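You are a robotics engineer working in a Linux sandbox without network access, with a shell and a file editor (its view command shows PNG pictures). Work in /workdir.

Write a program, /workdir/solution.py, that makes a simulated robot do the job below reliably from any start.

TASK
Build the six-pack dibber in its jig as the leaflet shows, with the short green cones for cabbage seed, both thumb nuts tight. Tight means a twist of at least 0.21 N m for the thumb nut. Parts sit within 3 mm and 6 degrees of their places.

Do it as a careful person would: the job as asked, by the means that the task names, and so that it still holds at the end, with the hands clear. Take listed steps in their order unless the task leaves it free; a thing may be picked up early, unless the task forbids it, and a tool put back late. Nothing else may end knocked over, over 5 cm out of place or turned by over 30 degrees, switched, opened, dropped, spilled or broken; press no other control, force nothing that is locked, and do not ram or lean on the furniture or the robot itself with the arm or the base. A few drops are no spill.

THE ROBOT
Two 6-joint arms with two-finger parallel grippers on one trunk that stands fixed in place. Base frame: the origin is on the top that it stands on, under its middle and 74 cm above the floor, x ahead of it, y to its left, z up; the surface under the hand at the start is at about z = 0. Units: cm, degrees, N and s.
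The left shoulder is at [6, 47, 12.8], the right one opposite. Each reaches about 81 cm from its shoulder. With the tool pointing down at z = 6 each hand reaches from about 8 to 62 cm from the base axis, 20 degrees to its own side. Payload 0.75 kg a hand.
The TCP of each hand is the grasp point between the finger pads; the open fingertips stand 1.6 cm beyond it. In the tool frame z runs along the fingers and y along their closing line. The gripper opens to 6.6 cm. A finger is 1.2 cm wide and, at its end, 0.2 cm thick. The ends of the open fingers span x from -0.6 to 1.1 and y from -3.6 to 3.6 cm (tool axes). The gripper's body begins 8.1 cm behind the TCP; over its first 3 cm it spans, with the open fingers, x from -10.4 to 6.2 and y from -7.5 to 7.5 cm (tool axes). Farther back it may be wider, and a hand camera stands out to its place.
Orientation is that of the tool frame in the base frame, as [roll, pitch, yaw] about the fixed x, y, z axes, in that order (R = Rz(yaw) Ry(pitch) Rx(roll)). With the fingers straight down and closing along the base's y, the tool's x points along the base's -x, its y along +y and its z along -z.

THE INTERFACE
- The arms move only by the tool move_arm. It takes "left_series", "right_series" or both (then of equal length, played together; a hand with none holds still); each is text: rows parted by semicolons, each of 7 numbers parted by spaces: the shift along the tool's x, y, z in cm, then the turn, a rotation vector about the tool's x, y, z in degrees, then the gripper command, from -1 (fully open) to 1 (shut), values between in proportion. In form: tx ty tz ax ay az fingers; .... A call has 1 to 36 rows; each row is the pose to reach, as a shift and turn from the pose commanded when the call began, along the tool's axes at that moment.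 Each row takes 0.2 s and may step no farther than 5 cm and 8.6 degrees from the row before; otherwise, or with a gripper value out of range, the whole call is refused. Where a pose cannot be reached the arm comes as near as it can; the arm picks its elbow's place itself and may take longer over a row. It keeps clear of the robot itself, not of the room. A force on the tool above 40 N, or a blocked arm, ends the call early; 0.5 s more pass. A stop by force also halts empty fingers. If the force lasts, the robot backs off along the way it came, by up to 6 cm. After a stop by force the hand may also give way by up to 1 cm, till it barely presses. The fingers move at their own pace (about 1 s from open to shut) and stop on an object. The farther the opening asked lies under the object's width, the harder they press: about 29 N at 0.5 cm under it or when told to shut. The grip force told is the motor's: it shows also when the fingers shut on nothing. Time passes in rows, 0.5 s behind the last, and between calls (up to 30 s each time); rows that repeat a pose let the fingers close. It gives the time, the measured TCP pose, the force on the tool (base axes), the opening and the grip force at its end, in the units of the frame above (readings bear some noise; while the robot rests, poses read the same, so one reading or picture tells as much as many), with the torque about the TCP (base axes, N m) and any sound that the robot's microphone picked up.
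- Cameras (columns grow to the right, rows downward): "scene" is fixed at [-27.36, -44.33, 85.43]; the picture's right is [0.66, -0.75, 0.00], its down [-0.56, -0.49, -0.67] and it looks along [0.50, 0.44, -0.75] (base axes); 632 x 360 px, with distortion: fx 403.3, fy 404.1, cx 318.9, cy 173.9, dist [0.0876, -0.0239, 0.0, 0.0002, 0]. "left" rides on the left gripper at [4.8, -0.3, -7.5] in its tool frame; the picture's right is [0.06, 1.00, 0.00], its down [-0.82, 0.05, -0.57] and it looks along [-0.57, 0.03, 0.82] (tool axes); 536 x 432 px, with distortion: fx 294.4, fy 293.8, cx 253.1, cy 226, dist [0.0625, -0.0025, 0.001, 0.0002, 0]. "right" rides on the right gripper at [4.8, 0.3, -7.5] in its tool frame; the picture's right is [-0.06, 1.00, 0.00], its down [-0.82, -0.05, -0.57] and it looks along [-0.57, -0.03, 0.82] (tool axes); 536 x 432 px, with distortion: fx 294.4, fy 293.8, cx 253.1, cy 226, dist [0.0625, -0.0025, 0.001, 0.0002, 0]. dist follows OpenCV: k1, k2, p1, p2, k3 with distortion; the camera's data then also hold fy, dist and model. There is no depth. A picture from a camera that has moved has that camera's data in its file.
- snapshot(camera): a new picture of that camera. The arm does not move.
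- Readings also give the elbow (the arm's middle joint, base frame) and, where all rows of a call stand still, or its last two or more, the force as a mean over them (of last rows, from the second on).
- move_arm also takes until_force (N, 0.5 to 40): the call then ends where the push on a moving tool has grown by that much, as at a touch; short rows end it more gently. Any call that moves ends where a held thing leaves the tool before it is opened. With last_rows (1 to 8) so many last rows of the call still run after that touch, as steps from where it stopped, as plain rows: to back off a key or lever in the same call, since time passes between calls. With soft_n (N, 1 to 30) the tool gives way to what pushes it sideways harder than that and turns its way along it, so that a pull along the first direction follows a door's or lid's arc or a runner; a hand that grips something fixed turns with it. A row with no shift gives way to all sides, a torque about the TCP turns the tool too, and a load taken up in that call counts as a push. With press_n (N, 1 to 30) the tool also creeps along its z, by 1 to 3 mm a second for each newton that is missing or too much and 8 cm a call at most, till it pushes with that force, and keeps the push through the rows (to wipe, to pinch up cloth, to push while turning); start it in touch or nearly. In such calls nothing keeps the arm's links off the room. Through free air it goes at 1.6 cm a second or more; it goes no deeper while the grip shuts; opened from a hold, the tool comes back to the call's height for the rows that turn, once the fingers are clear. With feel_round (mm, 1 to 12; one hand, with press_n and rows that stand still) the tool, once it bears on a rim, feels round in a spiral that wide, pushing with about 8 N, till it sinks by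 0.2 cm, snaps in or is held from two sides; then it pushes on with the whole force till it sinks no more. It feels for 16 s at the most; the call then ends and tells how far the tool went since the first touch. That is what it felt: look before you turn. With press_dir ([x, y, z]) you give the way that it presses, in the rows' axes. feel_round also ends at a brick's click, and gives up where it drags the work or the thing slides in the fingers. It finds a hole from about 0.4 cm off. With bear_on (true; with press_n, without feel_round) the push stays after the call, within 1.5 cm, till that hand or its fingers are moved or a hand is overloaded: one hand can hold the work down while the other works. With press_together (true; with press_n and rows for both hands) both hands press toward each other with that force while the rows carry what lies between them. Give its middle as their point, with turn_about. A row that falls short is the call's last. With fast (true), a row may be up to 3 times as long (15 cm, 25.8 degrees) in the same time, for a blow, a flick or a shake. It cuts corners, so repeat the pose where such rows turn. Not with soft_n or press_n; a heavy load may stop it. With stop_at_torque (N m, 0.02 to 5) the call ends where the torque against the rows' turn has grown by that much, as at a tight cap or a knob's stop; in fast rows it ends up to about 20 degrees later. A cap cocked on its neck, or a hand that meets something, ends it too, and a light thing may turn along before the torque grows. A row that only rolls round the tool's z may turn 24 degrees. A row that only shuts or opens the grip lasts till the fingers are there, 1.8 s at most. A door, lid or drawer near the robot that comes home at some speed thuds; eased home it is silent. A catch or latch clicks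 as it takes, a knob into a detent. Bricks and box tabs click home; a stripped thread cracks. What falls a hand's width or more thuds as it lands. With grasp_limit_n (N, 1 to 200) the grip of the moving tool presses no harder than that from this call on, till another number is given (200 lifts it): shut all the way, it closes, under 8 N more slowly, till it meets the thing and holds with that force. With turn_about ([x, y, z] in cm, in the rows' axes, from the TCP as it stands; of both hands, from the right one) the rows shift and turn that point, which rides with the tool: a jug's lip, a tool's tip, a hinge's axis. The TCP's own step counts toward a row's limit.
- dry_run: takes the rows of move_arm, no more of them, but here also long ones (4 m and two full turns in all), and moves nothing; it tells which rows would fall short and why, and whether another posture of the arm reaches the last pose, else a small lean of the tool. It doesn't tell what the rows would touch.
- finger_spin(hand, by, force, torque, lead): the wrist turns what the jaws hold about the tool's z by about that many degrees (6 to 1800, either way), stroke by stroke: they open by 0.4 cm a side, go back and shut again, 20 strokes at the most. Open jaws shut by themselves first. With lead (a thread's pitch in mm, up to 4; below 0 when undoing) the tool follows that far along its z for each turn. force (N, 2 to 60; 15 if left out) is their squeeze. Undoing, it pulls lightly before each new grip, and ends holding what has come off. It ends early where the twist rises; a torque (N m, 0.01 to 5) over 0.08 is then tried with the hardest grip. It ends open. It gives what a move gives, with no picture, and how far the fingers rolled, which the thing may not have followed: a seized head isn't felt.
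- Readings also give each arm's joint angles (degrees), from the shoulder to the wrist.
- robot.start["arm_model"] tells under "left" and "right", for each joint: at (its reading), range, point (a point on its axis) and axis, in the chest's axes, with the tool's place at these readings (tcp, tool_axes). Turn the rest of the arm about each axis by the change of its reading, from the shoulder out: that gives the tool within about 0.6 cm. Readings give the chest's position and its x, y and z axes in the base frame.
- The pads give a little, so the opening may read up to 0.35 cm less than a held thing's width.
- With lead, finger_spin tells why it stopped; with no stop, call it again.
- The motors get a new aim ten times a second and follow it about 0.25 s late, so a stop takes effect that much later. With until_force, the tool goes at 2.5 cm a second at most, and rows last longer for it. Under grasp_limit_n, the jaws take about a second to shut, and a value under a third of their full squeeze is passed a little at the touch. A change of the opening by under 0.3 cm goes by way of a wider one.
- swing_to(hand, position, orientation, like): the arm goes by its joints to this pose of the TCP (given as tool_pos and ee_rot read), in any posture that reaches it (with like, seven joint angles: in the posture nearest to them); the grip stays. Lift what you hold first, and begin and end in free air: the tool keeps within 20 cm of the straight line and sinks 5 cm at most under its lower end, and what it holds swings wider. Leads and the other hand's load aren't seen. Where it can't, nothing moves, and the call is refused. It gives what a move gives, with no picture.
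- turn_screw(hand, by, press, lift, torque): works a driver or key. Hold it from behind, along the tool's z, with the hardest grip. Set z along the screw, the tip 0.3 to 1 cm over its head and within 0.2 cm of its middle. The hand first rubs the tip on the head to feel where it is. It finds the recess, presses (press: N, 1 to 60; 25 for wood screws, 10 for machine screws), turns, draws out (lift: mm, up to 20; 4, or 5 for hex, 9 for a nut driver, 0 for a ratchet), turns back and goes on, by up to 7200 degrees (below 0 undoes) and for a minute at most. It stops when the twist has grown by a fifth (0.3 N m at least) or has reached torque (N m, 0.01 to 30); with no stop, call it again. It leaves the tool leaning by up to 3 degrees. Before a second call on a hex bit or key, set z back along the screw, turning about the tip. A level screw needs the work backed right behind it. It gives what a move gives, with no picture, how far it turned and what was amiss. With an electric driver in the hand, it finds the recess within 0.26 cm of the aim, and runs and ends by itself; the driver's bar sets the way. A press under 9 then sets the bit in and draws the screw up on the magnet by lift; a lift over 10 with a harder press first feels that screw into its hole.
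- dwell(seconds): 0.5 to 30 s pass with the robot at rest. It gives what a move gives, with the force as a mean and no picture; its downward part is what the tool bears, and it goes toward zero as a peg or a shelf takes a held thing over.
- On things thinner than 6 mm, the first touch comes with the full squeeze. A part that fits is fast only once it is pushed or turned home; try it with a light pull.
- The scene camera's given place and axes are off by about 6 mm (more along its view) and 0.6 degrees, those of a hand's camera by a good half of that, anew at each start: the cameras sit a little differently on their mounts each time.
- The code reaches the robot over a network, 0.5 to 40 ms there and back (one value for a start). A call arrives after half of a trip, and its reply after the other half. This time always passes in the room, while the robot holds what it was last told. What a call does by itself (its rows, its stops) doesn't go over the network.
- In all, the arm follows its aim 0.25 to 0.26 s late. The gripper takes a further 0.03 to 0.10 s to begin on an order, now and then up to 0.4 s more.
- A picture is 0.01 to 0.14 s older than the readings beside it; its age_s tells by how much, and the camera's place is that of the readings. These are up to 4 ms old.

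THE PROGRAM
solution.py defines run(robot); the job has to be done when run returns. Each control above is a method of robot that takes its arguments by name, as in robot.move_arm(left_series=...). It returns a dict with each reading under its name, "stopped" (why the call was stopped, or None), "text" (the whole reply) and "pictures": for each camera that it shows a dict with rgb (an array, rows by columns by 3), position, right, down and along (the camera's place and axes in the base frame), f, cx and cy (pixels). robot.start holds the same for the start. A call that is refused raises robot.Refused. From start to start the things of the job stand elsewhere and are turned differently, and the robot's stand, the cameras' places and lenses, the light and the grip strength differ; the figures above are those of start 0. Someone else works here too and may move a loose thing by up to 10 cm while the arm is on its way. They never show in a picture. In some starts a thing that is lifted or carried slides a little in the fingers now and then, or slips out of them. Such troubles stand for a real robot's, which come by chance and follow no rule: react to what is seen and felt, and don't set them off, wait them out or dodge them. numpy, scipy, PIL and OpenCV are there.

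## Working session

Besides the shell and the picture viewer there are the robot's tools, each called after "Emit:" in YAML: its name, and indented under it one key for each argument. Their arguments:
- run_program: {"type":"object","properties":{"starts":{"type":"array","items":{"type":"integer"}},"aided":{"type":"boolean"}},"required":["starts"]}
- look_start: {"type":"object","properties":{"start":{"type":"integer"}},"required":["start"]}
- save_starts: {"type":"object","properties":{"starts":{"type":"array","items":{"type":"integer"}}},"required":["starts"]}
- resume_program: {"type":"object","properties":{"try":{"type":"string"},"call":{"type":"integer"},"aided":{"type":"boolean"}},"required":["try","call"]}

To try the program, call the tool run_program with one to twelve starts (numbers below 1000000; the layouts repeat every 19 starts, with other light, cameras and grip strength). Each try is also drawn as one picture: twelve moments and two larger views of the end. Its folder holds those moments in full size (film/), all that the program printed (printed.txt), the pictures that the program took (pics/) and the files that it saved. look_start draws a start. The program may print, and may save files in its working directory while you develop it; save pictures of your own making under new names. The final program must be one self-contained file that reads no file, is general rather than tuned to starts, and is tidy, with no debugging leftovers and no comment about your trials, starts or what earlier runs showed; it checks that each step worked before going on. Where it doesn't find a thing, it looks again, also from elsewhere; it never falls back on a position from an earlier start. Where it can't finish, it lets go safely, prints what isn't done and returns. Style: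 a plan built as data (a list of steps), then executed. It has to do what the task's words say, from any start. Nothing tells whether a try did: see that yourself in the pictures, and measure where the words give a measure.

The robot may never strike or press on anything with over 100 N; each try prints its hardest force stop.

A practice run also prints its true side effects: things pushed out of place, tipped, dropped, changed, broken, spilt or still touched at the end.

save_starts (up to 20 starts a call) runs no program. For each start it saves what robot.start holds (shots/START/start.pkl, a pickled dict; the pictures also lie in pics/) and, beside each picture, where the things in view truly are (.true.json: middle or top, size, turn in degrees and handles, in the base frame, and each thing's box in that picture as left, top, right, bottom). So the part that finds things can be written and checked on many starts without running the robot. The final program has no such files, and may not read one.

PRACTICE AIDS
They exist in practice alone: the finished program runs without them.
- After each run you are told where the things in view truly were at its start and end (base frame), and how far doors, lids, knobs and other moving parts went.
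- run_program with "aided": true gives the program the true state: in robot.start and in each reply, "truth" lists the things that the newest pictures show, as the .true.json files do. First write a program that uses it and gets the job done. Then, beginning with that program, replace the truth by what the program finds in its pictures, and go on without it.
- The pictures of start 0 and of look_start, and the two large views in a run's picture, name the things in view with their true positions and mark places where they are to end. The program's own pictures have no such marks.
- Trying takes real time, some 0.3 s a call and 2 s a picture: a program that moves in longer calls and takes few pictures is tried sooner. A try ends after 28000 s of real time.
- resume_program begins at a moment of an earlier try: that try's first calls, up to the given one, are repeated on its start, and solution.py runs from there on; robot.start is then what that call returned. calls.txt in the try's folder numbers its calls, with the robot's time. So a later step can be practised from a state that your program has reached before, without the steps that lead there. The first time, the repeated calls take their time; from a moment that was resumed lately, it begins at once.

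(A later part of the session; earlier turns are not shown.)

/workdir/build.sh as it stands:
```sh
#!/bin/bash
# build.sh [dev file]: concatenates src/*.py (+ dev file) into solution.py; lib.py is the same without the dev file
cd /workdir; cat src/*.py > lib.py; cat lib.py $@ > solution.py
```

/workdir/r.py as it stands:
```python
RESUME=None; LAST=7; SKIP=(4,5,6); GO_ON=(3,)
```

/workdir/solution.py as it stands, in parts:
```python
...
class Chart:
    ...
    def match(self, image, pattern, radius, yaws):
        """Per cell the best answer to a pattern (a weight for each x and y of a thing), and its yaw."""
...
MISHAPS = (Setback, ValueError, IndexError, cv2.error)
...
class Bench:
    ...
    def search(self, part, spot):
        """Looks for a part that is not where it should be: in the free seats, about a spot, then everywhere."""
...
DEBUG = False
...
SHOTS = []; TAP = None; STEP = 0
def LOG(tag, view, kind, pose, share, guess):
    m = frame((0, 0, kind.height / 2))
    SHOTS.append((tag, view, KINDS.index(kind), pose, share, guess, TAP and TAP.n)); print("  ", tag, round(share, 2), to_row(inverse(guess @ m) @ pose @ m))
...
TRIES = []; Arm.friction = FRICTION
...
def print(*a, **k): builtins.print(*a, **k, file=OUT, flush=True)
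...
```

```bash
cd /workdir; cat src/80_fit.py
```

```text
# ---------------------------------------------------------------- handling the parts

class Hand:
    """An arm at work on one part."""

    def __init__(self, bench, part, arm, grip):
        self.bench, self.part, self.kind, self.arm, self.grip = bench, part, part.kind, arm, grip
        self.held, self.taken = inverse(grip.tool), None
        self.opening = min(grip.width + PLAY, FINGER_OPEN)

    def holds(self):
        return self.arm.asked_opening == 0 and any(abs(self.arm.opening - grip.width) < 0.45 for grip in self.kind.grips)

    def tool_for(self, pose, rise=0.0):
        return shifted(pose, rise * UP) @ inverse(self.held)

    def approach(self):
        """Brings the open fingers around the part, seeing it from ever closer by."""
        arm, part = self.arm, self.part
        self.bench.travel(arm, arm.chain.joints(self.tool_for(part.pose) @ frame(-LOOK_BACK * UP)), self.opening)
        for back, tolerance in ((LOOK_BACK / 3, 0.2), (0, 0.08)):
            view = arm.look()
            doubt = (0.4, 0.4, 0, 0, 0, 2) if lean(part.pose) < 0.1 else (0.1, 0.2, 0.1, 2, 2, 2)
            pose, share = self.kind.fit([view], part.pose, doubt, self.bench.in_sight(part), (12, 7, 4, 2))
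            LOG("before", view, self.kind, pose, share, part.pose)
            if share < SEEN - 0.1 * (not back or part.seat is not None):
                raise Setback(f"the {self.kind.name} is not where it was")
            part.pose, goal = pose, self.tool_for(pose) @ frame(-back * UP)
            if room(arm.chain, arm.chain.joints(goal), hand_spheres(self.opening), self.bench.obstacles(part)).min() < -0.1:
                raise Setback(f"there is no room for the hand at the {self.kind.name}")
            if arm.line(goal):
                raise Setback("the hand met something")
            arm.settle(goal, tolerance)

    def close(self):
        self.arm.set_fingers(0)
        self.taken = self.arm.pose
        if not self.holds():
            raise Setback(f"the {self.kind.name} is not in the grip")

    def pick(self):
        self.approach()
        for _ in range(3):
            if self.arm.resting:
                self.arm.line(shifted(self.arm.pose, 0.1 * UP), touching=True)
        self.close()
        error = apply(inverse(self.arm.pose), self.part.middle) - self.kind.middle(self.held)
        self.held = shifted(self.held, error * (1, 0, 1))
        self.measure()
        if self.arm.line(shifted(self.arm.pose, lift_from(self.part.pose) * UP)):
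            raise Setback(f"the {self.kind.name} did not come along")
        self.measure()

    def measure(self):
        """Sees how the part sits in the fingers. It may have slid down in them, and a long one may have tipped."""
        if not self.holds():
            raise Setback(f"the {self.kind.name} has left the grip")
        kind, view, solids = self.kind, self.arm.look(), self.bench.in_sight(self.part)
        tool = view.camera @ inverse(self.arm.mount)
        guess = tool @ self.held
        if kind.is_round:
            from_above = abs(unit(view.camera[:3, 3] - kind.middle(guess)) @ guess[:3, 2]) > 0.6
            doubt = wider = (0.2 * from_above, 0.1, 0.2 * (not from_above), 0, 0, 0)
            slides = [shifted(guess, -fall * UP) for fall in (0, 0.3, 0.6)]
        else:
            doubt, wider = (0.2, 0.1, 0.2, 0.5, 2, 0.5), (0.3, 0.1, 0.3, 1, 5, 1)
            slides = [kind.tilted(shifted(guess, -fall * UP), tilt) for fall in (0, 0.5) for tilt in (0, -10, 10)]
        pose, share = best_fit(kind.fit([view], guess, doubt, solids, reaches) for reaches in ((12, 7, 4, 2), (4, 3, 2)))
        LOG("held", view, kind, pose, share, guess)
        if share < 0.85:
            slid, better = best_fit(kind.fit([view], slide, wider, solids, (16, 10, 6, 3, 2)) for slide in slides)
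            LOG("slid", view, kind, slid, better, guess)
            if better > max(share + 0.12, 0.85 if kind.is_round else SEEN):
                pose, share = slid, 0 if kind is NUT and guess[2, 3] - slid[2, 3] > 0.5 else better
        if share < 0.35 and self.grip.seats:
            raise Setback(f"the {kind.name} sits badly in the fingers")
        if share < SEEN and not self.grip.seats:
            pose = guess
        self.part.pose, self.held = pose, inverse(tool) @ pose

    def best_turn(self, goal):
        """How to turn the part at the goal, how far the hand can roll on from there, and at what height to let go."""
        solids = self.bench.obstacles(self.part)
        for drop in goal.drop + np.array([0, 0.25, 0.5, 0.8]):
            tools = np.array([self.tool_for(goal.pose @ self.kind.turns, rise) for rise in way_down(goal._replace(drop=drop))])
            costs = strain(self.arm, tools, hand_spheres(self.opening), solids)
            if np.isfinite(costs.min()):
                rolls = arcs(np.isfinite(costs))
                best = (costs - rolls * (self.kind is NUT and goal.seat is not None)).argmin()
                return self.kind.turns[best], rolls[best], drop
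        raise Setback(f"the {self.kind.name} cannot be set down as it sits in the fingers")

    def put(self, goal):
        """Sets the part down, by stages and as far as it goes."""
        arm = self.arm
        turned, arc, drop = self.best_turn(goal)
        pose = goal.pose @ turned
        above = arm.chain.joints(self.tool_for(pose, goal.hover))
        self.bench.travel(arm, raised(above, 3), part=self.part, held=self.held)
        arm.follow([above], APPROACH_STEP)
        self.measure()
        self.align(pose, goal.hover, 0.3 if goal.seat is None else 0.07)
        if goal.seat is None or self.kind is CONE:
            self.lower(pose, goal.hover, drop)
        elif self.kind is NUT:
            self.start_thread(pose, goal.hover, drop, arc)
        else:
            self.slide_on(pose, goal.hover)
        self.withdraw(goal.hover - drop)
        self.part.pose = goal.pose
        if goal.seat is not None and not self.bench.check_seat(self.part, goal, [arm.look()]):
            raise Setback(f"the {self.kind.name} is not in its place")

    def align(self, pose, rise, tolerance):
        self.arm.settle(self.tool_for(pose, rise), tolerance, apply(self.held, self.kind.skin))

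    def height_over(self, pose):
        return (apply(self.arm.pose @ self.held, self.kind.skin) - apply(pose, self.kind.skin))[:, 2].max()

    def lower(self, pose, start, end):
        for rise in np.linspace(start, end, int((start - end) / 2) + 2)[1:]:
            if self.arm.line(self.tool_for(pose, rise), FITTING_STEP, touching=True) or self.height_over(pose) > rise + 1:
                raise Setback(f"the {self.kind.name} does not go down into its place")
            LOG_TEXT("down %.1f lag %.2f" % (rise, self.height_over(pose) - rise))

    def beside_studs(self):
        middle = self.kind.middle(self.arm.pose @ self.held)
        return all(length((middle - goal.pose[:3, 3])[:2]) > 0.75 for goal in seats(self.bench.jig, self.kind))

    def on_studs(self):
        """Whether the held part is down past the threads, from where pulling it off would lift the plate."""
        underside = self.kind.middle(self.arm.pose @ self.held)[2] - self.kind.height / 2
        return self.kind in SLIDING and underside < STUD_SHOULDER - 0.7 and not self.beside_studs()

    def slide_on(self, pose, hover):
        """Feels the part down over the studs' tops and shoulders; if it sticks there, it starts afresh a little aside."""
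        jams = 0
        for attempt in range(14):
            before = self.height_over(pose)
            self.arm.feel_down(max(before, 1))
            if not (self.kind.is_round and self.holds()):
                self.measure()
            LOG_TEXT("felt %.2f -> %.2f aside %.2f" % (before, self.height_over(pose), length((self.kind.middle(self.arm.pose @ self.held) - pose[:3, 3])[:2])))
            stuck = self.height_over(pose) > before - 0.4
            jams += stuck and self.on_studs()
            if self.beside_studs() or stuck and not self.on_studs():
                self.arm.line(shifted(self.arm.pose, (hover + 0.5 - self.height_over(pose)) * UP))
                self.arm.reset_aim()
                self.measure()
                self.align(pose @ spiral(0.06, attempt), hover, 0.07)
            elif self.height_over(pose) < 0.6 or jams == 3:
                self.opening = min(self.opening + 1.4, FINGER_OPEN)
                return
        raise Setback(f"the {self.kind.name} does not go onto the studs")

    def start_thread(self, pose, hover, drop, arc):
        """Dabs a nut on the stud's top, and round about, till it sinks into the lead-in and goes down as it is turned."""
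        places, heights = [pose] + [pose @ spiral(0.11, count) for count in range(4, 16)], []
        for place in places:
            self.dab(place, hover, drop)
            heights.append(self.height_over(pose))
            sunk = max(max(heights) - 0.15, 0.02)
            if heights[-1] < sunk + 0.02 and self.screw_on(shifted(place, drop * UP), arc, sunk - drop):
                return
        place = places[np.argmin(np.subtract(heights, 0.06 * (np.arange(len(places)) == 0)))]
        self.dab(place, hover, drop)
        self.roll(shifted(place, drop * UP), 0, arc)

    def dab(self, pose, hover, drop):
        if self.height_over(pose) < hover - 0.3:
            self.arm.line(self.tool_for(pose, hover))
            self.align(pose, hover, 0.07)
        self.lower(pose, hover, drop)

    def screw_on(self, pose, arc, height):
        """Turns the pressed nut, and back again unless that takes it below a height over the pose."""
        self.roll(pose, 0, arc)
        if self.height_over(pose) < height:
            return True
        LOG_TEXT("not threaded %.2f" % self.height_over(pose))
        self.roll(pose, arc, -10)
        return False

    def roll(self, pose, start, end, **options):
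        """Turns the hand along a nut's thread, between two angles from the nut's pose."""
        angles = np.linspace(start, end, int(abs(end - start) / 10) + 2)[1:]
        tools = self.tool_for(pose @ frame(-PITCH * angles[:, None] / 360 * UP, turn(2, -angles)))
        return self.arm.follow(self.arm.chain.joints(tools), touching=True, **options)

    def withdraw(self, rise):
        """Opens the fingers and takes them up, or back if that has more room; with one under the part, they first draw back."""
        arm, joints = self.arm, self.arm.joints
        arm.set_fingers(max(self.opening, arm.opening))
        if not arm.aim_known:
            arm.guess_aim()
        if abs(arm.pose[2, 1]) > 0.5:
            joints = arm.chain.joints(arm.pose @ frame(-2.5 * UP))
        ways = [[joints] + climb(arm.chain, joints, max(rise, 2) + 3),
                list(arm.chain.joints(arm.pose @ frame(-np.linspace(1, LOOK_BACK, 4)[:, None] * UP)))]
        up, back = (room(arm.chain, densely(way), hand_spheres(arm.opening), self.bench.obstacles(self.part)).min() for way in ways)
        for way in ways[::-1] if up < min(back - 0.2, 0) and within_limits(ways[1][-1]) else ways:
            if not arm.follow(way, APPROACH_STEP):
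                return

    def put_back(self):
        """Sets a part that is still held down the way it lay: in the open, or else where it was taken."""
        arm, solids = self.arm, self.bench.obstacles(self.part)
        if length(arm.pose[:3, 3] - self.taken[:3, 3]) > 1:
            poses = self.kind.grounded(attitudes(range(0, 360, 45)) @ self.taken @ self.held)
            tools = np.array([self.taken] + [self.tool_for(rest.pose) for rest in free_rests(self.kind, poses, solids)])
            costs = strain(arm, np.array([tools, shifted(tools, LIFT * UP)]), hand_spheres(self.opening), solids)
            tool = tools[np.r_[20, costs[1:]].argmin()]
            if length(self.part.middle - self.bench.jig[:3, 3]) < 20:
                arm.follow(climb(arm.chain, arm.joints, max(STUD_TOP + 1 - self.part.pose[2, 3], 1)), APPROACH_STEP)
            self.bench.travel(arm, arm.chain.joints(shifted(tool, LIFT * UP)), part=self.part, held=self.held)
            arm.line(shifted(tool, 0.1 * UP), FITTING_STEP, touching=True)
        self.part.pose = arm.pose @ self.held

    def carry(self, goal):
        """Moves the part to the goal. After a setback it is put back and looked for."""
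        if goal.seat is not None and self.kind is not CONE:
            self.bench.sight_plate(self.arm, self.arm.chain.joints(self.tool_for(goal.pose @ self.best_turn(goal)[0], goal.hover)))
            goal = seats(self.bench.jig, self.kind)[goal.seat]
        try:
            self.pick()
            self.put(goal)
        except MISHAPS as setback:
            LOG_TEXT(setback)
            if self.holds() and not self.on_studs():
                self.put_back()
            spot = self.kind.middle(self.arm.pose @ self.held) if self.arm.asked_opening == 0 else self.part.middle
            self.withdraw(3)
            self.bench.search(self.part, np.minimum(spot, (np.inf, np.inf, PLATE_TOP)))
            raise

    def nudge(self, shift):
        """Pushes the part over the bench and looks where it has got to."""
        try:
            self.approach()
            self.arm.line(shifted(self.tool_for(self.part.pose), shift), FITTING_STEP, touching=True)
        finally:
            self.withdraw(4)
            self.bench.search(self.part, self.part.middle + shift / 2)


def spiral(spacing, count):
    """Small shifts that cover a disc ever wider."""
    return frame(spacing * np.sqrt(count) * turn(2, 137.5 * count)[:, 0])


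def arcs(free):
    """For each of the turns of a round part: by how many degrees the hand can roll on from there, clockwise."""
    return np.array([max(np.cumprod(np.roll(free[::-1], k + 1)).sum() - 1, 0) for k in range(len(free))]) * 360 / len(free)


# ---------------------------------------------------------------- the thumb nuts

SNUG, TIGHT, AMPLY_TIGHT, TWIST_PER_DEGREE = 0.17, 0.33, 0.41, 0.006
OVER_NUT = 1.6


class Spinner(Hand):
    """A hand that turns a nut on its stud, stroke by stroke. The twists that it reads include up to 0.1 N m of friction."""

    def __init__(self, bench, nut, enough_arc):
        poses = frame(nut.pose[:3, 3]) @ NUT.turns
        options = [(arm, grip, arcs(np.isfinite(strain(
            arm, np.array([shifted(poses @ grip.tool, rise * UP) for rise in (-0.5, OVER_NUT)]),
            hand_spheres(grip.width + 1.3), bench.obstacles(nut))))) for arm in bench.arms for grip in NUT.grips if grip.seats]
        arm, grip, arc = max(options, key=lambda option: min(option[2].max(), enough_arc + option[2].max() / 100)
                             - 2 * abs(option[1].tilt))
        if not arc.max():
            raise Setback("no hand can turn the thumb nut")
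        super().__init__(bench, nut, arm, grip)
        self.opening, self.arc, nut.pose = grip.width + 1.3, arc.max(), poses[arc.argmax()]
        self.turned, self.step = 0, 6

    def roll_back(self, tolerance):
        """Opens and returns to where a stroke begins, over the nut so that the fingers cannot catch on the handle."""
        arm, nut = self.arm, self.part
        arm.set_fingers(self.opening)
        arm.line(shifted(arm.pose, OVER_NUT * UP))
        arm.reset_aim()
        nut.pose = shifted(nut.pose, -min(PITCH * self.turned / 360, nut.pose[2, 3] - NUT_HOME) * UP)
        if self.roll(shifted(nut.pose, OVER_NUT * UP), self.turned, 0):
            raise Setback("the hand met something")
        arm.settle(self.tool_for(nut.pose, OVER_NUT), 0.25)
        arm.line(self.tool_for(nut.pose))
        arm.settle(self.tool_for(nut.pose), tolerance)
        self.turned = 0

    def advance(self, degrees, **options):
        """Turns on by so many degrees, as far as the stroke allows. Returns why it was stopped, or None."""
        start, self.turned = self.turned, min(self.turned + degrees, self.arc)
        stopped = self.roll(self.part.pose, start, self.turned, **options)
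        if stopped:
            self.turned = max((heading(self.part.pose[:3, 0]) - heading((self.arm.pose @ self.held)[:3, 0]) + 10) % 360 - 10, 1)
        if not self.holds():
            raise Setback("the thumb nut has left the grip")
        return stopped

    def spin(self):
        """Whole strokes, while the nut is far from the handle and turns freely."""
        while self.part.pose[2, 3] > NUT_HOME + 0.3:
            self.close()
            stopped = self.advance(self.arc, stop_at_torque=0.14)
            LOG_TEXT("spin %d z %.2f %s" % (self.turned, self.part.pose[2, 3], self.arm.pose[:3, 3]))
            self.roll_back(0.13)
            if stopped:
                return

    def stroke(self, wanted):
        """One stroke, by steps that grow while the nut runs free and shorten near the wanted twist. Returns the most."""
        idle = self.arm.mean_twist()
        self.close()
        end, most, twist = self.arc, 0, 0
        while self.turned < end and most < wanted and not TIGHT < most > twist + 0.07:
            if self.advance(self.step):
                raise Setback("the hand met something")
            twist = self.arm.mean_twist() - idle
            LOG_TEXT("turn %d %.2f w %.2f z %.2f idle %.2f" % (self.turned, twist, self.arm.opening, self.part.pose[2, 3], idle))
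            most = max(most, twist)
            if most < SNUG - 0.02:
                self.step = min(2.5 * self.step, 42)
            else:
                longest = 1.4 * self.step if self.step < 15 else 10
                self.step, end = np.clip(0.5 * (wanted - most) / TWIST_PER_DEGREE, 5, longest), min(end, self.turned + 60)
        return most

    def turn_to(self, wanted):
        """Turns till the twist is read; three strokes that get the nut tight before the fingers slip also do."""
        self.spin()
        tight = 0
        for _ in range(int(3000 / self.arc) + 10):
            most = self.stroke(wanted)
            tight += most > TIGHT
            if most >= wanted or tight == 3:
                return
            self.step = self.step if most < SNUG - 0.02 else 6
            self.roll_back(0.08)
        raise Setback("the thumb nut does not get tight")
```

```bash
cd /workdir; cat src/90_plan.py; cat x8.py dev.py
```

```text
# ---------------------------------------------------------------- the steps

def find_jig(bench):
    if not bench.views:
        for arm in bench.arms:
            arm.reset_aim()
            arm.line(shifted(arm.pose, (-5, 0, 7)), TRAVEL_STEP)
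    views = bench.survey()
    bench.views += views
    for arm in bench.arms:
        arm.bench_colour = np.median(np.concatenate([view.rgb[view.clear > 0][::20] for view in views if view.arm is arm]), 0)
    for view in views:
        found = find_plate(view, bench.jig)
        if found:
            bench.jig = on_bench(*found[0][:2, 3], heading(found[0][:3, 0]))
            bench.plate_traces.append(found[1])
    if len(bench.plate_traces) < 2:
        raise Setback("the dibber plate is not to be seen")
    bench.jig = calibrate(bench.arms, bench.plate_traces, bench.jig)[0]
    bench.leaflet = find_leaflet(bench.views, bench.hiding())
    bench.block = find_block(bench.views, bench.fixtures(), bench.jig)


def calibrate_hands(bench):
    for arm in bench.arms[::-1]:
        for joints in most_unlike(bench.viewpoints(arm, apply(bench.jig, corners(4, 2, PLATE_TOP)), (18, 30)), 7):
            view, = bench.look_from(arm, [joints])
            bench.views.append(view)
            _, share, (trace,) = fit([view], PLATE_CONTOURS, bench.jig, np.repeat((0.7, 2), 3),
                                     stud_solids(bench.jig), (12, 7, 4, 2, 2))
            found = (bench.jig, trace) if share > 0.6 and trace.sought.sum() > 150 else find_plate(view, bench.jig)
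            if found:
                bench.plate_traces.append(found[1])
                bench.jig = calibrate(bench.arms, bench.plate_traces, bench.jig)[0]
    bench.jig, miss = calibrate(bench.arms, bench.plate_traces, bench.jig)
    LOG_TEXT("calibrated %d %.2f" % (len(bench.plate_traces), miss))
    if miss > 0.6 or min(sum(trace.view.arm is arm for trace in bench.plate_traces) for arm in bench.arms) < 6:
        raise Setback("the hands have not seen the plate well enough")


def find_parts(bench):
    bench.leaflet = None
    bench.leaflet = find_leaflet(bench.views, bench.hiding())
    bench.review(bench.views)
    if bench.leaflet is None or bench.block is None or any(bench.missing(kind) for kind in KINDS):
        bench.views += bench.survey()
        bench.review(bench.views)


def work_free(bench, part):
    """Tips over or pushes a part that no grip takes to its place, and looks where it has got to."""
    tippings = free_rests(part.kind, part.kind.tippings, bench.obstacles(part))
    carry = tippings and plan_carry(bench.arms, [part], tippings, bench.obstacles, list, 0)
    if carry and np.isfinite(carry.cost):
        LOG_CARRY(bench, carry)
        part.pose = carry.take
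        Hand(bench, part, carry.arm, carry.grip).carry(carry.goal)
        bench.search(part, part.middle)
    else:
        arm, grip, shift = plan_nudge(bench.arms, part, bench.obstacles(part), bench.rng)
        Hand(bench, part, arm, grip).nudge(shift)


def fit_all(bench, kind):
    for _ in range(3 * kind.count + 1):
        if not bench.free_seats(kind):
            return
        if not bench.loose(kind):
            bench.review(bench.survey())
        if not bench.loose(kind):
            raise Setback(f"a {kind.name} is not to be seen")
        dislike = bench.setbacks * bench.rng.random((2, len(kind.turns), len(kind.grips)))
        carry = plan_carry(bench.arms, bench.loose(kind), bench.free_seats(kind), bench.obstacles,
                           lambda: free_rests(kind, kind.rests, bench.obstacles()), dislike)
        LOG_CARRY(bench, carry)
        if np.isinf(carry.cost):
            work_free(bench, carry.part)
            raise Setback(f"a {kind.name} had to be tipped over or pushed out into the open")
        carry.part.pose = carry.take
        Hand(bench, carry.part, carry.arm, carry.grip).carry(carry.goal)
        bench.setbacks = 0
    raise Setback(f"a {kind.name} does not get nearer to its place")


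def turn_nut(bench, seat, twist):
    fit_all(bench, NUT)
    nut, = [part for part in bench.seated(NUT) if part.seat == seat]
    hand = Spinner(bench, nut, 360 if twist == SNUG else 60)
    LOG_CARRY(bench, Carry(hand.arc, nut, hand.arm, hand.grip, nut.pose, seats(bench.jig, NUT)[seat]))
    try:
        hand.approach()
        hand.turn_to(twist + 0.002 * abs(hand.grip.tilt))
    except MISHAPS as setback:
        LOG_TEXT(setback)
        hand.withdraw(0)
        bench.search(nut, nut.middle)
        raise
    hand.withdraw(0)


def inspect(bench):
    """A last look at the handle and the nuts."""
    for part in bench.seated(HANDLE) + bench.seated(NUT):
        views = bench.look_about(part.middle)
        if not bench.check_seat(part, seats(bench.jig, part.kind)[part.seat], views) or part.pose[2, 3] > NUT_HOME + 0.3:
            raise Setback(f"the {part.kind.name} does not sit as it should")


def let_go(bench):
    """Sets down whatever a hand still holds, right where it is."""
    for arm in bench.arms:
        if arm.asked_opening == 0 and arm.opening > 0.5:
            with suppress(*MISHAPS):
                arm.line(shifted(arm.pose, min(3 - arm.pose[2, 3], 0) * UP), FITTING_STEP, touching=True, until_force=15)
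                arm.set_fingers(arm.opening + PLAY)
                arm.follow(climb(arm.chain, arm.joints, 8), APPROACH_STEP)


def park(bench):
    for arm in bench.arms:
        bench.drive(arm, PARKED)


Step = namedtuple("Step", "words action arguments tries")
PLAN = [
    Step("find the jig with the dibber plate", find_jig, (), 3),
    Step("calibrate the hands on the plate", calibrate_hands, (), 3),
    Step("find the parts", find_parts, (), 2),
    Step("set the six short green cones in the plate", fit_all, (CONE,), 14),
    Step("lay the keeper plate on the cones", fit_all, (KEEPER,), 8),
    Step("slide the two spacers onto the studs", fit_all, (SPACER,), 10),
    Step("lay the handle on the spacers", fit_all, (HANDLE,), 8),
    Step("start the two thumb nuts", fit_all, (NUT,), 12),
    Step("run the first thumb nut down", turn_nut, (0, SNUG), 4),
    Step("run the second thumb nut down", turn_nut, (1, SNUG), 4),
    Step("tighten the second thumb nut", turn_nut, (1, AMPLY_TIGHT), 3),
    Step("tighten the first thumb nut", turn_nut, (0, AMPLY_TIGHT), 3),
    Step("try the second thumb nut again", turn_nut, (1, AMPLY_TIGHT), 3),
    Step("look the dibber over", inspect, (), 2),
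    Step("take the hands clear", park, (), 2),
]


def carry_out(bench, step):
    for bench.setbacks in range(step.tries):
        try:
            step.action(bench, *step.arguments)
            return True
        except MISHAPS as setback:
            print(f"Setback in '{step.words}': {setback}")
            LOG_ERROR(setback)
            let_go(bench)
    return False


def run(robot):
    bench = Bench(robot)
    for index, step in enumerate(PLAN):
        if not carry_out(bench, step):
            carry_out(bench, PLAN[-1])
            print("Not done: " + "; ".join(step.words for step in PLAN[index:-1] or PLAN[-1:]))
            return
    print("The dibber is built and both thumb nuts are tight.")
import builtins
OUT = open("out.txt", "w")
def print(*a, **k): builtins.print(*a, **k, file=OUT, flush=True)
def run(robot):
    global TAP, STEP
    TAP = tap = Tap(robot); first = 0; b = None; end = "DONE"
    try:
        if RESUME:
            b, first = undump("/workdir/runs/%s/b%d.pkl" % RESUME[:2], tap); tap.n = RESUME[1]
            if "left_tool_pos" in robot.start:
                for a in b.arms: a.take(robot.start)
        else:
            b = Bench(tap)
        if "before" in globals(): first = before(b, first)
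        for STEP in range(first, min(len(PLAN), LAST + 1)):
            if STEP in globals().get("SKIP", ()): continue
            if not carry_out(b, PLAN[STEP]) and not (STEP in globals().get("GO_ON", ()) and print("GAVE UP", PLAN[STEP].words) is None):
                end = "GAVE UP " + PLAN[STEP].words; break
            dump((b, STEP + 1), "b%d.pkl" % tap.n, True)
    except Exception: end = traceback.format_exc()[-600:]
    print(end); dump((b, SHOTS), "job.pkl"); pickle.dump(TRIES, open("tries.pkl", "wb")); pickle.dump(tap.log, open("log.pkl", "wb"))
    builtins.print(end, "calls", tap.n, "cpu", round(time.process_time()), [l.split(": ", 1)[1].strip()[:50] for l in open("out.txt") if l.startswith("Setback")][:6])


# ================= development harness (not part of the final program)
import pickle, time, traceback
DEBUG = False
np.set_printoptions(precision=2, suppress=True, linewidth=170)


class Tap:
    def __init__(self, robot):
        self.robot, self.start, self.Refused, self.n, self.log, self.truth = robot, robot.start, robot.Refused, 0, [], robot.start.get("truth")

    def __getattr__(self, name):
        def call(**k):
            try: o = getattr(self.robot, name)(**k)
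            except self.Refused as e:
                print("  [%d] REFUSED" % self.n, name, e, str(k)[:300]); raise
            self.n += 1
            self.truth = o.get("truth") or self.truth
            self.log.append((name, k, {a: b for a, b in o.items() if a != "pictures"}))
            if o.get("stopped") or "sound" in str(o.get("text", "")).lower():
                print("  [%d] %s: %s" % (self.n, name, o.get("stopped")), [l for l in str(o["text"]).split("\n") if "sound" in l.lower()])
            return o
        return call


class P(pickle.Pickler):
    def persistent_id(self, o):
        if isinstance(o, Tap): return "robot"
        if LIGHT and isinstance(o, View): return "view"
        if isinstance(o, Kind): return "kind%d" % KINDS.index(o)
        for i, s in enumerate(UNSEEN_SOLIDS):
            if o is s: return "unseen%d" % i

LIGHT = False
def dump(obj, name, light=False):
    global LIGHT; LIGHT = light
    import io, sys, types
    m = sys.modules.setdefault("lib", types.ModuleType("lib"))
    for k, v in globals().items():
        if isinstance(v, type) and v.__module__ in (__name__, "lib", "builtins", "__main__") and k not in ("P", "Tap"):
            try: v.__module__ = "lib"; setattr(m, k, v)
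            except Exception: pass
    with open(name, "wb") as f: P(f).dump(obj)

def undump(name, robot=None):
    class U(pickle.Unpickler):
        def persistent_load(self, p): return None if p == "view" else robot if p == "robot" else (KINDS if p[0] == "k" else UNSEEN_SOLIDS)[int(p[-1])]
        def find_class(self, mod, k): return globals()[k] if mod == "lib" else super().find_class(mod, k)
    return U(open(name, "rb")).load()

SHOTS = []; TAP = None; STEP = 0
def LOG(tag, view, kind, pose, share, guess):
    m = frame((0, 0, kind.height / 2))
    SHOTS.append((tag, view, KINDS.index(kind), pose, share, guess, TAP and TAP.n)); print("  ", tag, round(share, 2), to_row(inverse(guess @ m) @ pose @ m))
def LOG_TEXT(t): print("  [%d]" % TAP.n, t)
def LOG_PARTS(b, views):
    print("  [%d] parts" % (TAP.n if TAP else 0), "leaflet", b.leaflet is not None, "block", b.block is not None and b.block[:2, 3], [(p.kind.name[:6], *p.middle.round(1).tolist(), int(lean(p.pose))) for p in b.parts if p.seat is None])
    SHOTS.append(("review", list(views), [(KINDS.index(p.kind), p.pose, p.seat) for p in b.parts], TAP and TAP.n))
def LOG_CARRY(b, c):
    dump((b, STEP), "b%d.pkl" % TAP.n, True)
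    print("[%d]" % TAP.n, c.part.kind.name, c.part.middle, int(lean(c.part.pose)), c.arm.name, "tilt", c.grip.tilt, "cost", round(c.cost, 1), "seat", c.goal.seat, "" if c.goal.seat is not None else c.goal.pose[:3, 3])
TRIES = []; Arm.friction = FRICTION
def LOG_ERROR(e):
    if not isinstance(e, Setback): print("ERROR", traceback.format_exc()[-900:])
```

```bash
cd /workdir; ./build.sh dev.py r.py x8.py x12.py; cat t62.py; cat t82.py; (timeout 250 python t62.py 032_start88 4 658 658 | tail -12 | cut -c1-170) ; (timeout 150 python t62.py 032_start85 4 553 553 | tail -12| cut -c1-170); (timeout 150 python t62.py 032_start98 4 427 427 | tail -12| cut -c1-170)
```

```text
from off import *
import time
b,S=load(sys.argv[1]); k=KINDS[int(sys.argv[2])]
import off
if os.environ.get('D'): off.DEBUG=True
for s in S:
    if s[0]!='review' or not int(sys.argv[3])<=s[3]<=int(sys.argv[4]): continue
    t=time.time(); known=[Part(KINDS[i],p) for i,p,seat in s[2] if KINDS[i] is not k or seat is not None]
    solids=b.hiding()+[x for i,p,seat in s[2] if seat is not None for x in Part(KINDS[i],p).solids()]
    f=seek(s[1],k,Chart((-24,-58),(72,58)),solids,known)
    print(sys.argv[1],s[3],len(s[1]),[(p.middle.round(1).tolist(),int(lean(p.pose)),int(heading(p.pose[:3,2] if k.is_round else p.pose[:3,0]))) for p in f],'%.0fs'%(time.time()-t))
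from off import *
import time
for a in sys.argv[1:]:
    r,c=a.split(':'); b,_=load(r,'b%s.pkl'%c); p=b.loose(CONE)[0]
    for k in range(3):
        t=time.time()
        try: arm,g,sh=plan_nudge(b.arms,p,b.obstacles(p),b.rng); T=p.pose@g.tool; print(a,arm.name,T[:3,3],int(lean(T@frame(rot=POINTING_DOWN))),sh,round(time.time()-t,1))
        except Setback as e: print(a,e,round(time.time()-t,1))
032_start88 658 5 [([28.6, 9.3, 0.9], 179, -40)] 0s
032_start85 553 5 [([53.5, -16.5, 1.6], 89, 89), ([42.9, -18.8, 1.6], 81, -163)] 4s
032_start98 427 5 [([25.1, -11.4, 0.9], 179, 23), ([29.7, -2.1, 1.8], 122, 1)] 1s
```

```bash
cd /workdir; grep -n "LOG\|SHOTS\|TRIES\|TAP\|DEBUG" src/*.py | cut -c1-120; nproc; ls runs | tail -3
```

```text
src/30_arm.py:115:            TRIES.append((tries, tolerance, miss, self.name, self.friction))
src/45_parts.py:215:        DEBUG and print(kind.name, round(score, 2), spot, len(near), round(share, 2), kind.middle(po
src/70_job.py:108:        LOG_TEXT("plate %.2f %d %s" % (share, sum(trace.sought.sum() for trace in traces), to_row(inve
src/70_job.py:109:        SHOTS.append(("plate", views[0], -1, pose, share, self.jig, TAP and TAP.n))
src/70_job.py:139:        LOG_PARTS(self, views)
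src/70_job.py:163:        LOG("placed", views[0], kind, pose, share, goal.pose)
src/70_job.py:177:        LOG("stuck", views[0], kind, pose, share, goal.pose)
src/80_fit.py:27:            LOG("before", view, self.kind, pose, share, part.pose)
src/80_fit.py:71:        LOG("held", view, kind, pose, share, guess)
src/80_fit.py:74:            LOG("slid", view, kind, slid, better, guess)
src/80_fit.py:126:            LOG_TEXT("down %.1f lag %.2f" % (rise, self.height_over(pose) - rise))
src/80_fit.py:145:            LOG_TEXT("felt %.2f -> %.2f aside %.2f" % (before, self.height_over(pose), length((self.ki
src/80_fit.py:182:        LOG_TEXT("not threaded %.2f" % self.height_over(pose))
src/80_fit.py:230:            LOG_TEXT(setback)
src/80_fit.py:309:            LOG_TEXT("spin %d z %.2f %s" % (self.turned, self.part.pose[2, 3], self.arm.pose[:3, 3]))
src/80_fit.py:323:            LOG_TEXT("turn %d %.2f w %.2f z %.2f idle %.2f" % (self.turned, twist, self.arm.opening, s
src/90_plan.py:38:    LOG_TEXT("calibrated %d %.2f" % (len(bench.plate_traces), miss))
src/90_plan.py:57:        LOG_CARRY(bench, carry)
src/90_plan.py:77:        LOG_CARRY(bench, carry)
src/90_plan.py:91:    LOG_CARRY(bench, Carry(hand.arc, nut, hand.arm, hand.grip, nut.pose, seats(bench.jig, NUT)[seat]))
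src/90_plan.py:96:        LOG_TEXT(setback)
src/90_plan.py:153:            LOG_ERROR(setback)
2
032_start94
032_start95
032_start98
```

```bash
cd /workdir; cat t63.py; for a in "032_start88 nut 655 660" "032_start85 nut 550 555" "032_start98 nut 424 429"; do python t63.py $a | tail -2 | cut -c1-200; done
```

```text
# t63 run name a b : truth of the thing nearest to the tool, per call
from off import *
L=logof(sys.argv[1]); name=sys.argv[2]; b,S=load(sys.argv[1]); print('jig',b.jig[:2,3])
for i in range(int(sys.argv[3]),int(sys.argv[4])):
    n,k,o=L[i-1]
    if n!='move_arm': continue
    h='left' if 'left_series' in k else 'right'; T=o.get('truth') or []; a=b.arms[h=='right']; a.take(o)
    t=min([t for t in T if name in t['name']] or [dict(centre=[0,0,0],tilt=0)],key=lambda t:length(t['centre']-a.pose[:3,3]))
    print(i,h[0],len(k[h+'_series'].split(';')),a.pose[:3,3].round(1),int(lean(a.pose@frame(rot=POINTING_DOWN))),np.round(o[h+'_wrist_force']).astype(int),o[h+'_width'],t['centre'],t.get('tilt'),[(t['centre'][2],t.get('tilt')) for t in T if t['name']=='dibber plate' and (t.get('tilt') or t['centre'][2]!=9.7)],(o.get('stopped') or '')[18:50])
657 l 16 [23.4  8.8 15.3] 28 [  3 -10   2] 6.59 [28.9, 9.2, 0.9] 180 [] 
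659 l 32 [38.7 56.1 27. ] 28 [-7  0 -6] 6.59 [28.9, 9.2, 0.9] 180 [] 
552 r 14 [ 31.6 -31.9  25. ] 55 [5 1 4] 6.59 [42.5, -18.4, 2.1] 180 [] 
554 r 28 [ 37.2 -19.1  24.9] 30 [-6 -4 -4] 6.59 [42.5, -18.4, 2.1] 180 [] 
426 r 22 [12.4 -9.8 21.9] 27 [  2 -10  -4] 6.56 [25.0, -11.5, 0.9] 180 [] 
428 r 30 [14.  -2.4 19. ] 18 [ -2 -14  -5] 6.56 [25.0, -11.5, 0.9] 180 [] 
```

```bash
cd /workdir; cat > strip.py <<'EOF'
# builds the final solution.py from src/*.py without the development hooks
import glob, re, ast
text = "".join(open(f).read() for f in sorted(glob.glob("src/*.py")))
lines = [l for l in text.split("\n") if not re.match(r"\s*(LOG\w*\(|SHOTS\.|TRIES\.|DEBUG and )", l)]
text = "\n".join(lines)
text = re.sub(r"except MISHAPS as setback:\n(?!\s*print)", "except MISHAPS:\n", text)
assert not re.search(r"LOG|SHOTS|TRIES|TAP|DEBUG", text)
ast.parse(text)
open("solution.py", "w").write(text)
print(len(text.split("\n")), "lines, longest", max(map(len, text.split("\n"))))
EOF
python strip.py; python -m pyflakes solution.py 2>&1 | head; python - <<'EOF'
import re,ast,collections
t=open('/workdir/solution.py').read()
tree=ast.parse(t)
names=collections.Counter(re.findall(r"[A-Za-z_]\w*",t))
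print([n for n,c in names.items() if c==1 and re.search(r"(def|class) %s\b|^%s\b.*=|\b%s\b[^=\n(]*=[^=]"%(n,n,n),t,re.M) and re.search(r"(def|class) %s\b|^[A-Z_, ]*\b%s\b[A-Z_, ]* ="%(n,n),t,re.M)])
# unused locals
for f in ast.walk(tree):
    if isinstance(f,ast.FunctionDef):
        st={n.id for n in ast.walk(f) if isinstance(n,ast.Name) and isinstance(n.ctx,ast.Store)}|{a.arg for a in f.args.args}
        ld={n.id for n in ast.walk(f) if isinstance(n,ast.Name) and isinstance(n.ctx,ast.Load)}
        u=st-ld-{'_','self'}
        if u: print(f.name,u)
print([ (i+1,len(l)) for i,l in enumerate(t.split("\n")) if len(l)>125])
EOF
```

```text
1779 lines, longest 136
python3.13: No module named pyflakes
[]
[(213, 128), (525, 130), (692, 127), (707, 127), (715, 127), (770, 134), (779, 127), (780, 127), (786, 136), (792, 130), (1059, 126), (1094, 127), (1096, 126), (1106, 129), (1211, 129), (1267, 133), (1280, 133), (1369, 127), (1472, 128), (1481, 132), (1503, 131), (1549, 127), (1577, 128), (1632, 126)]
```

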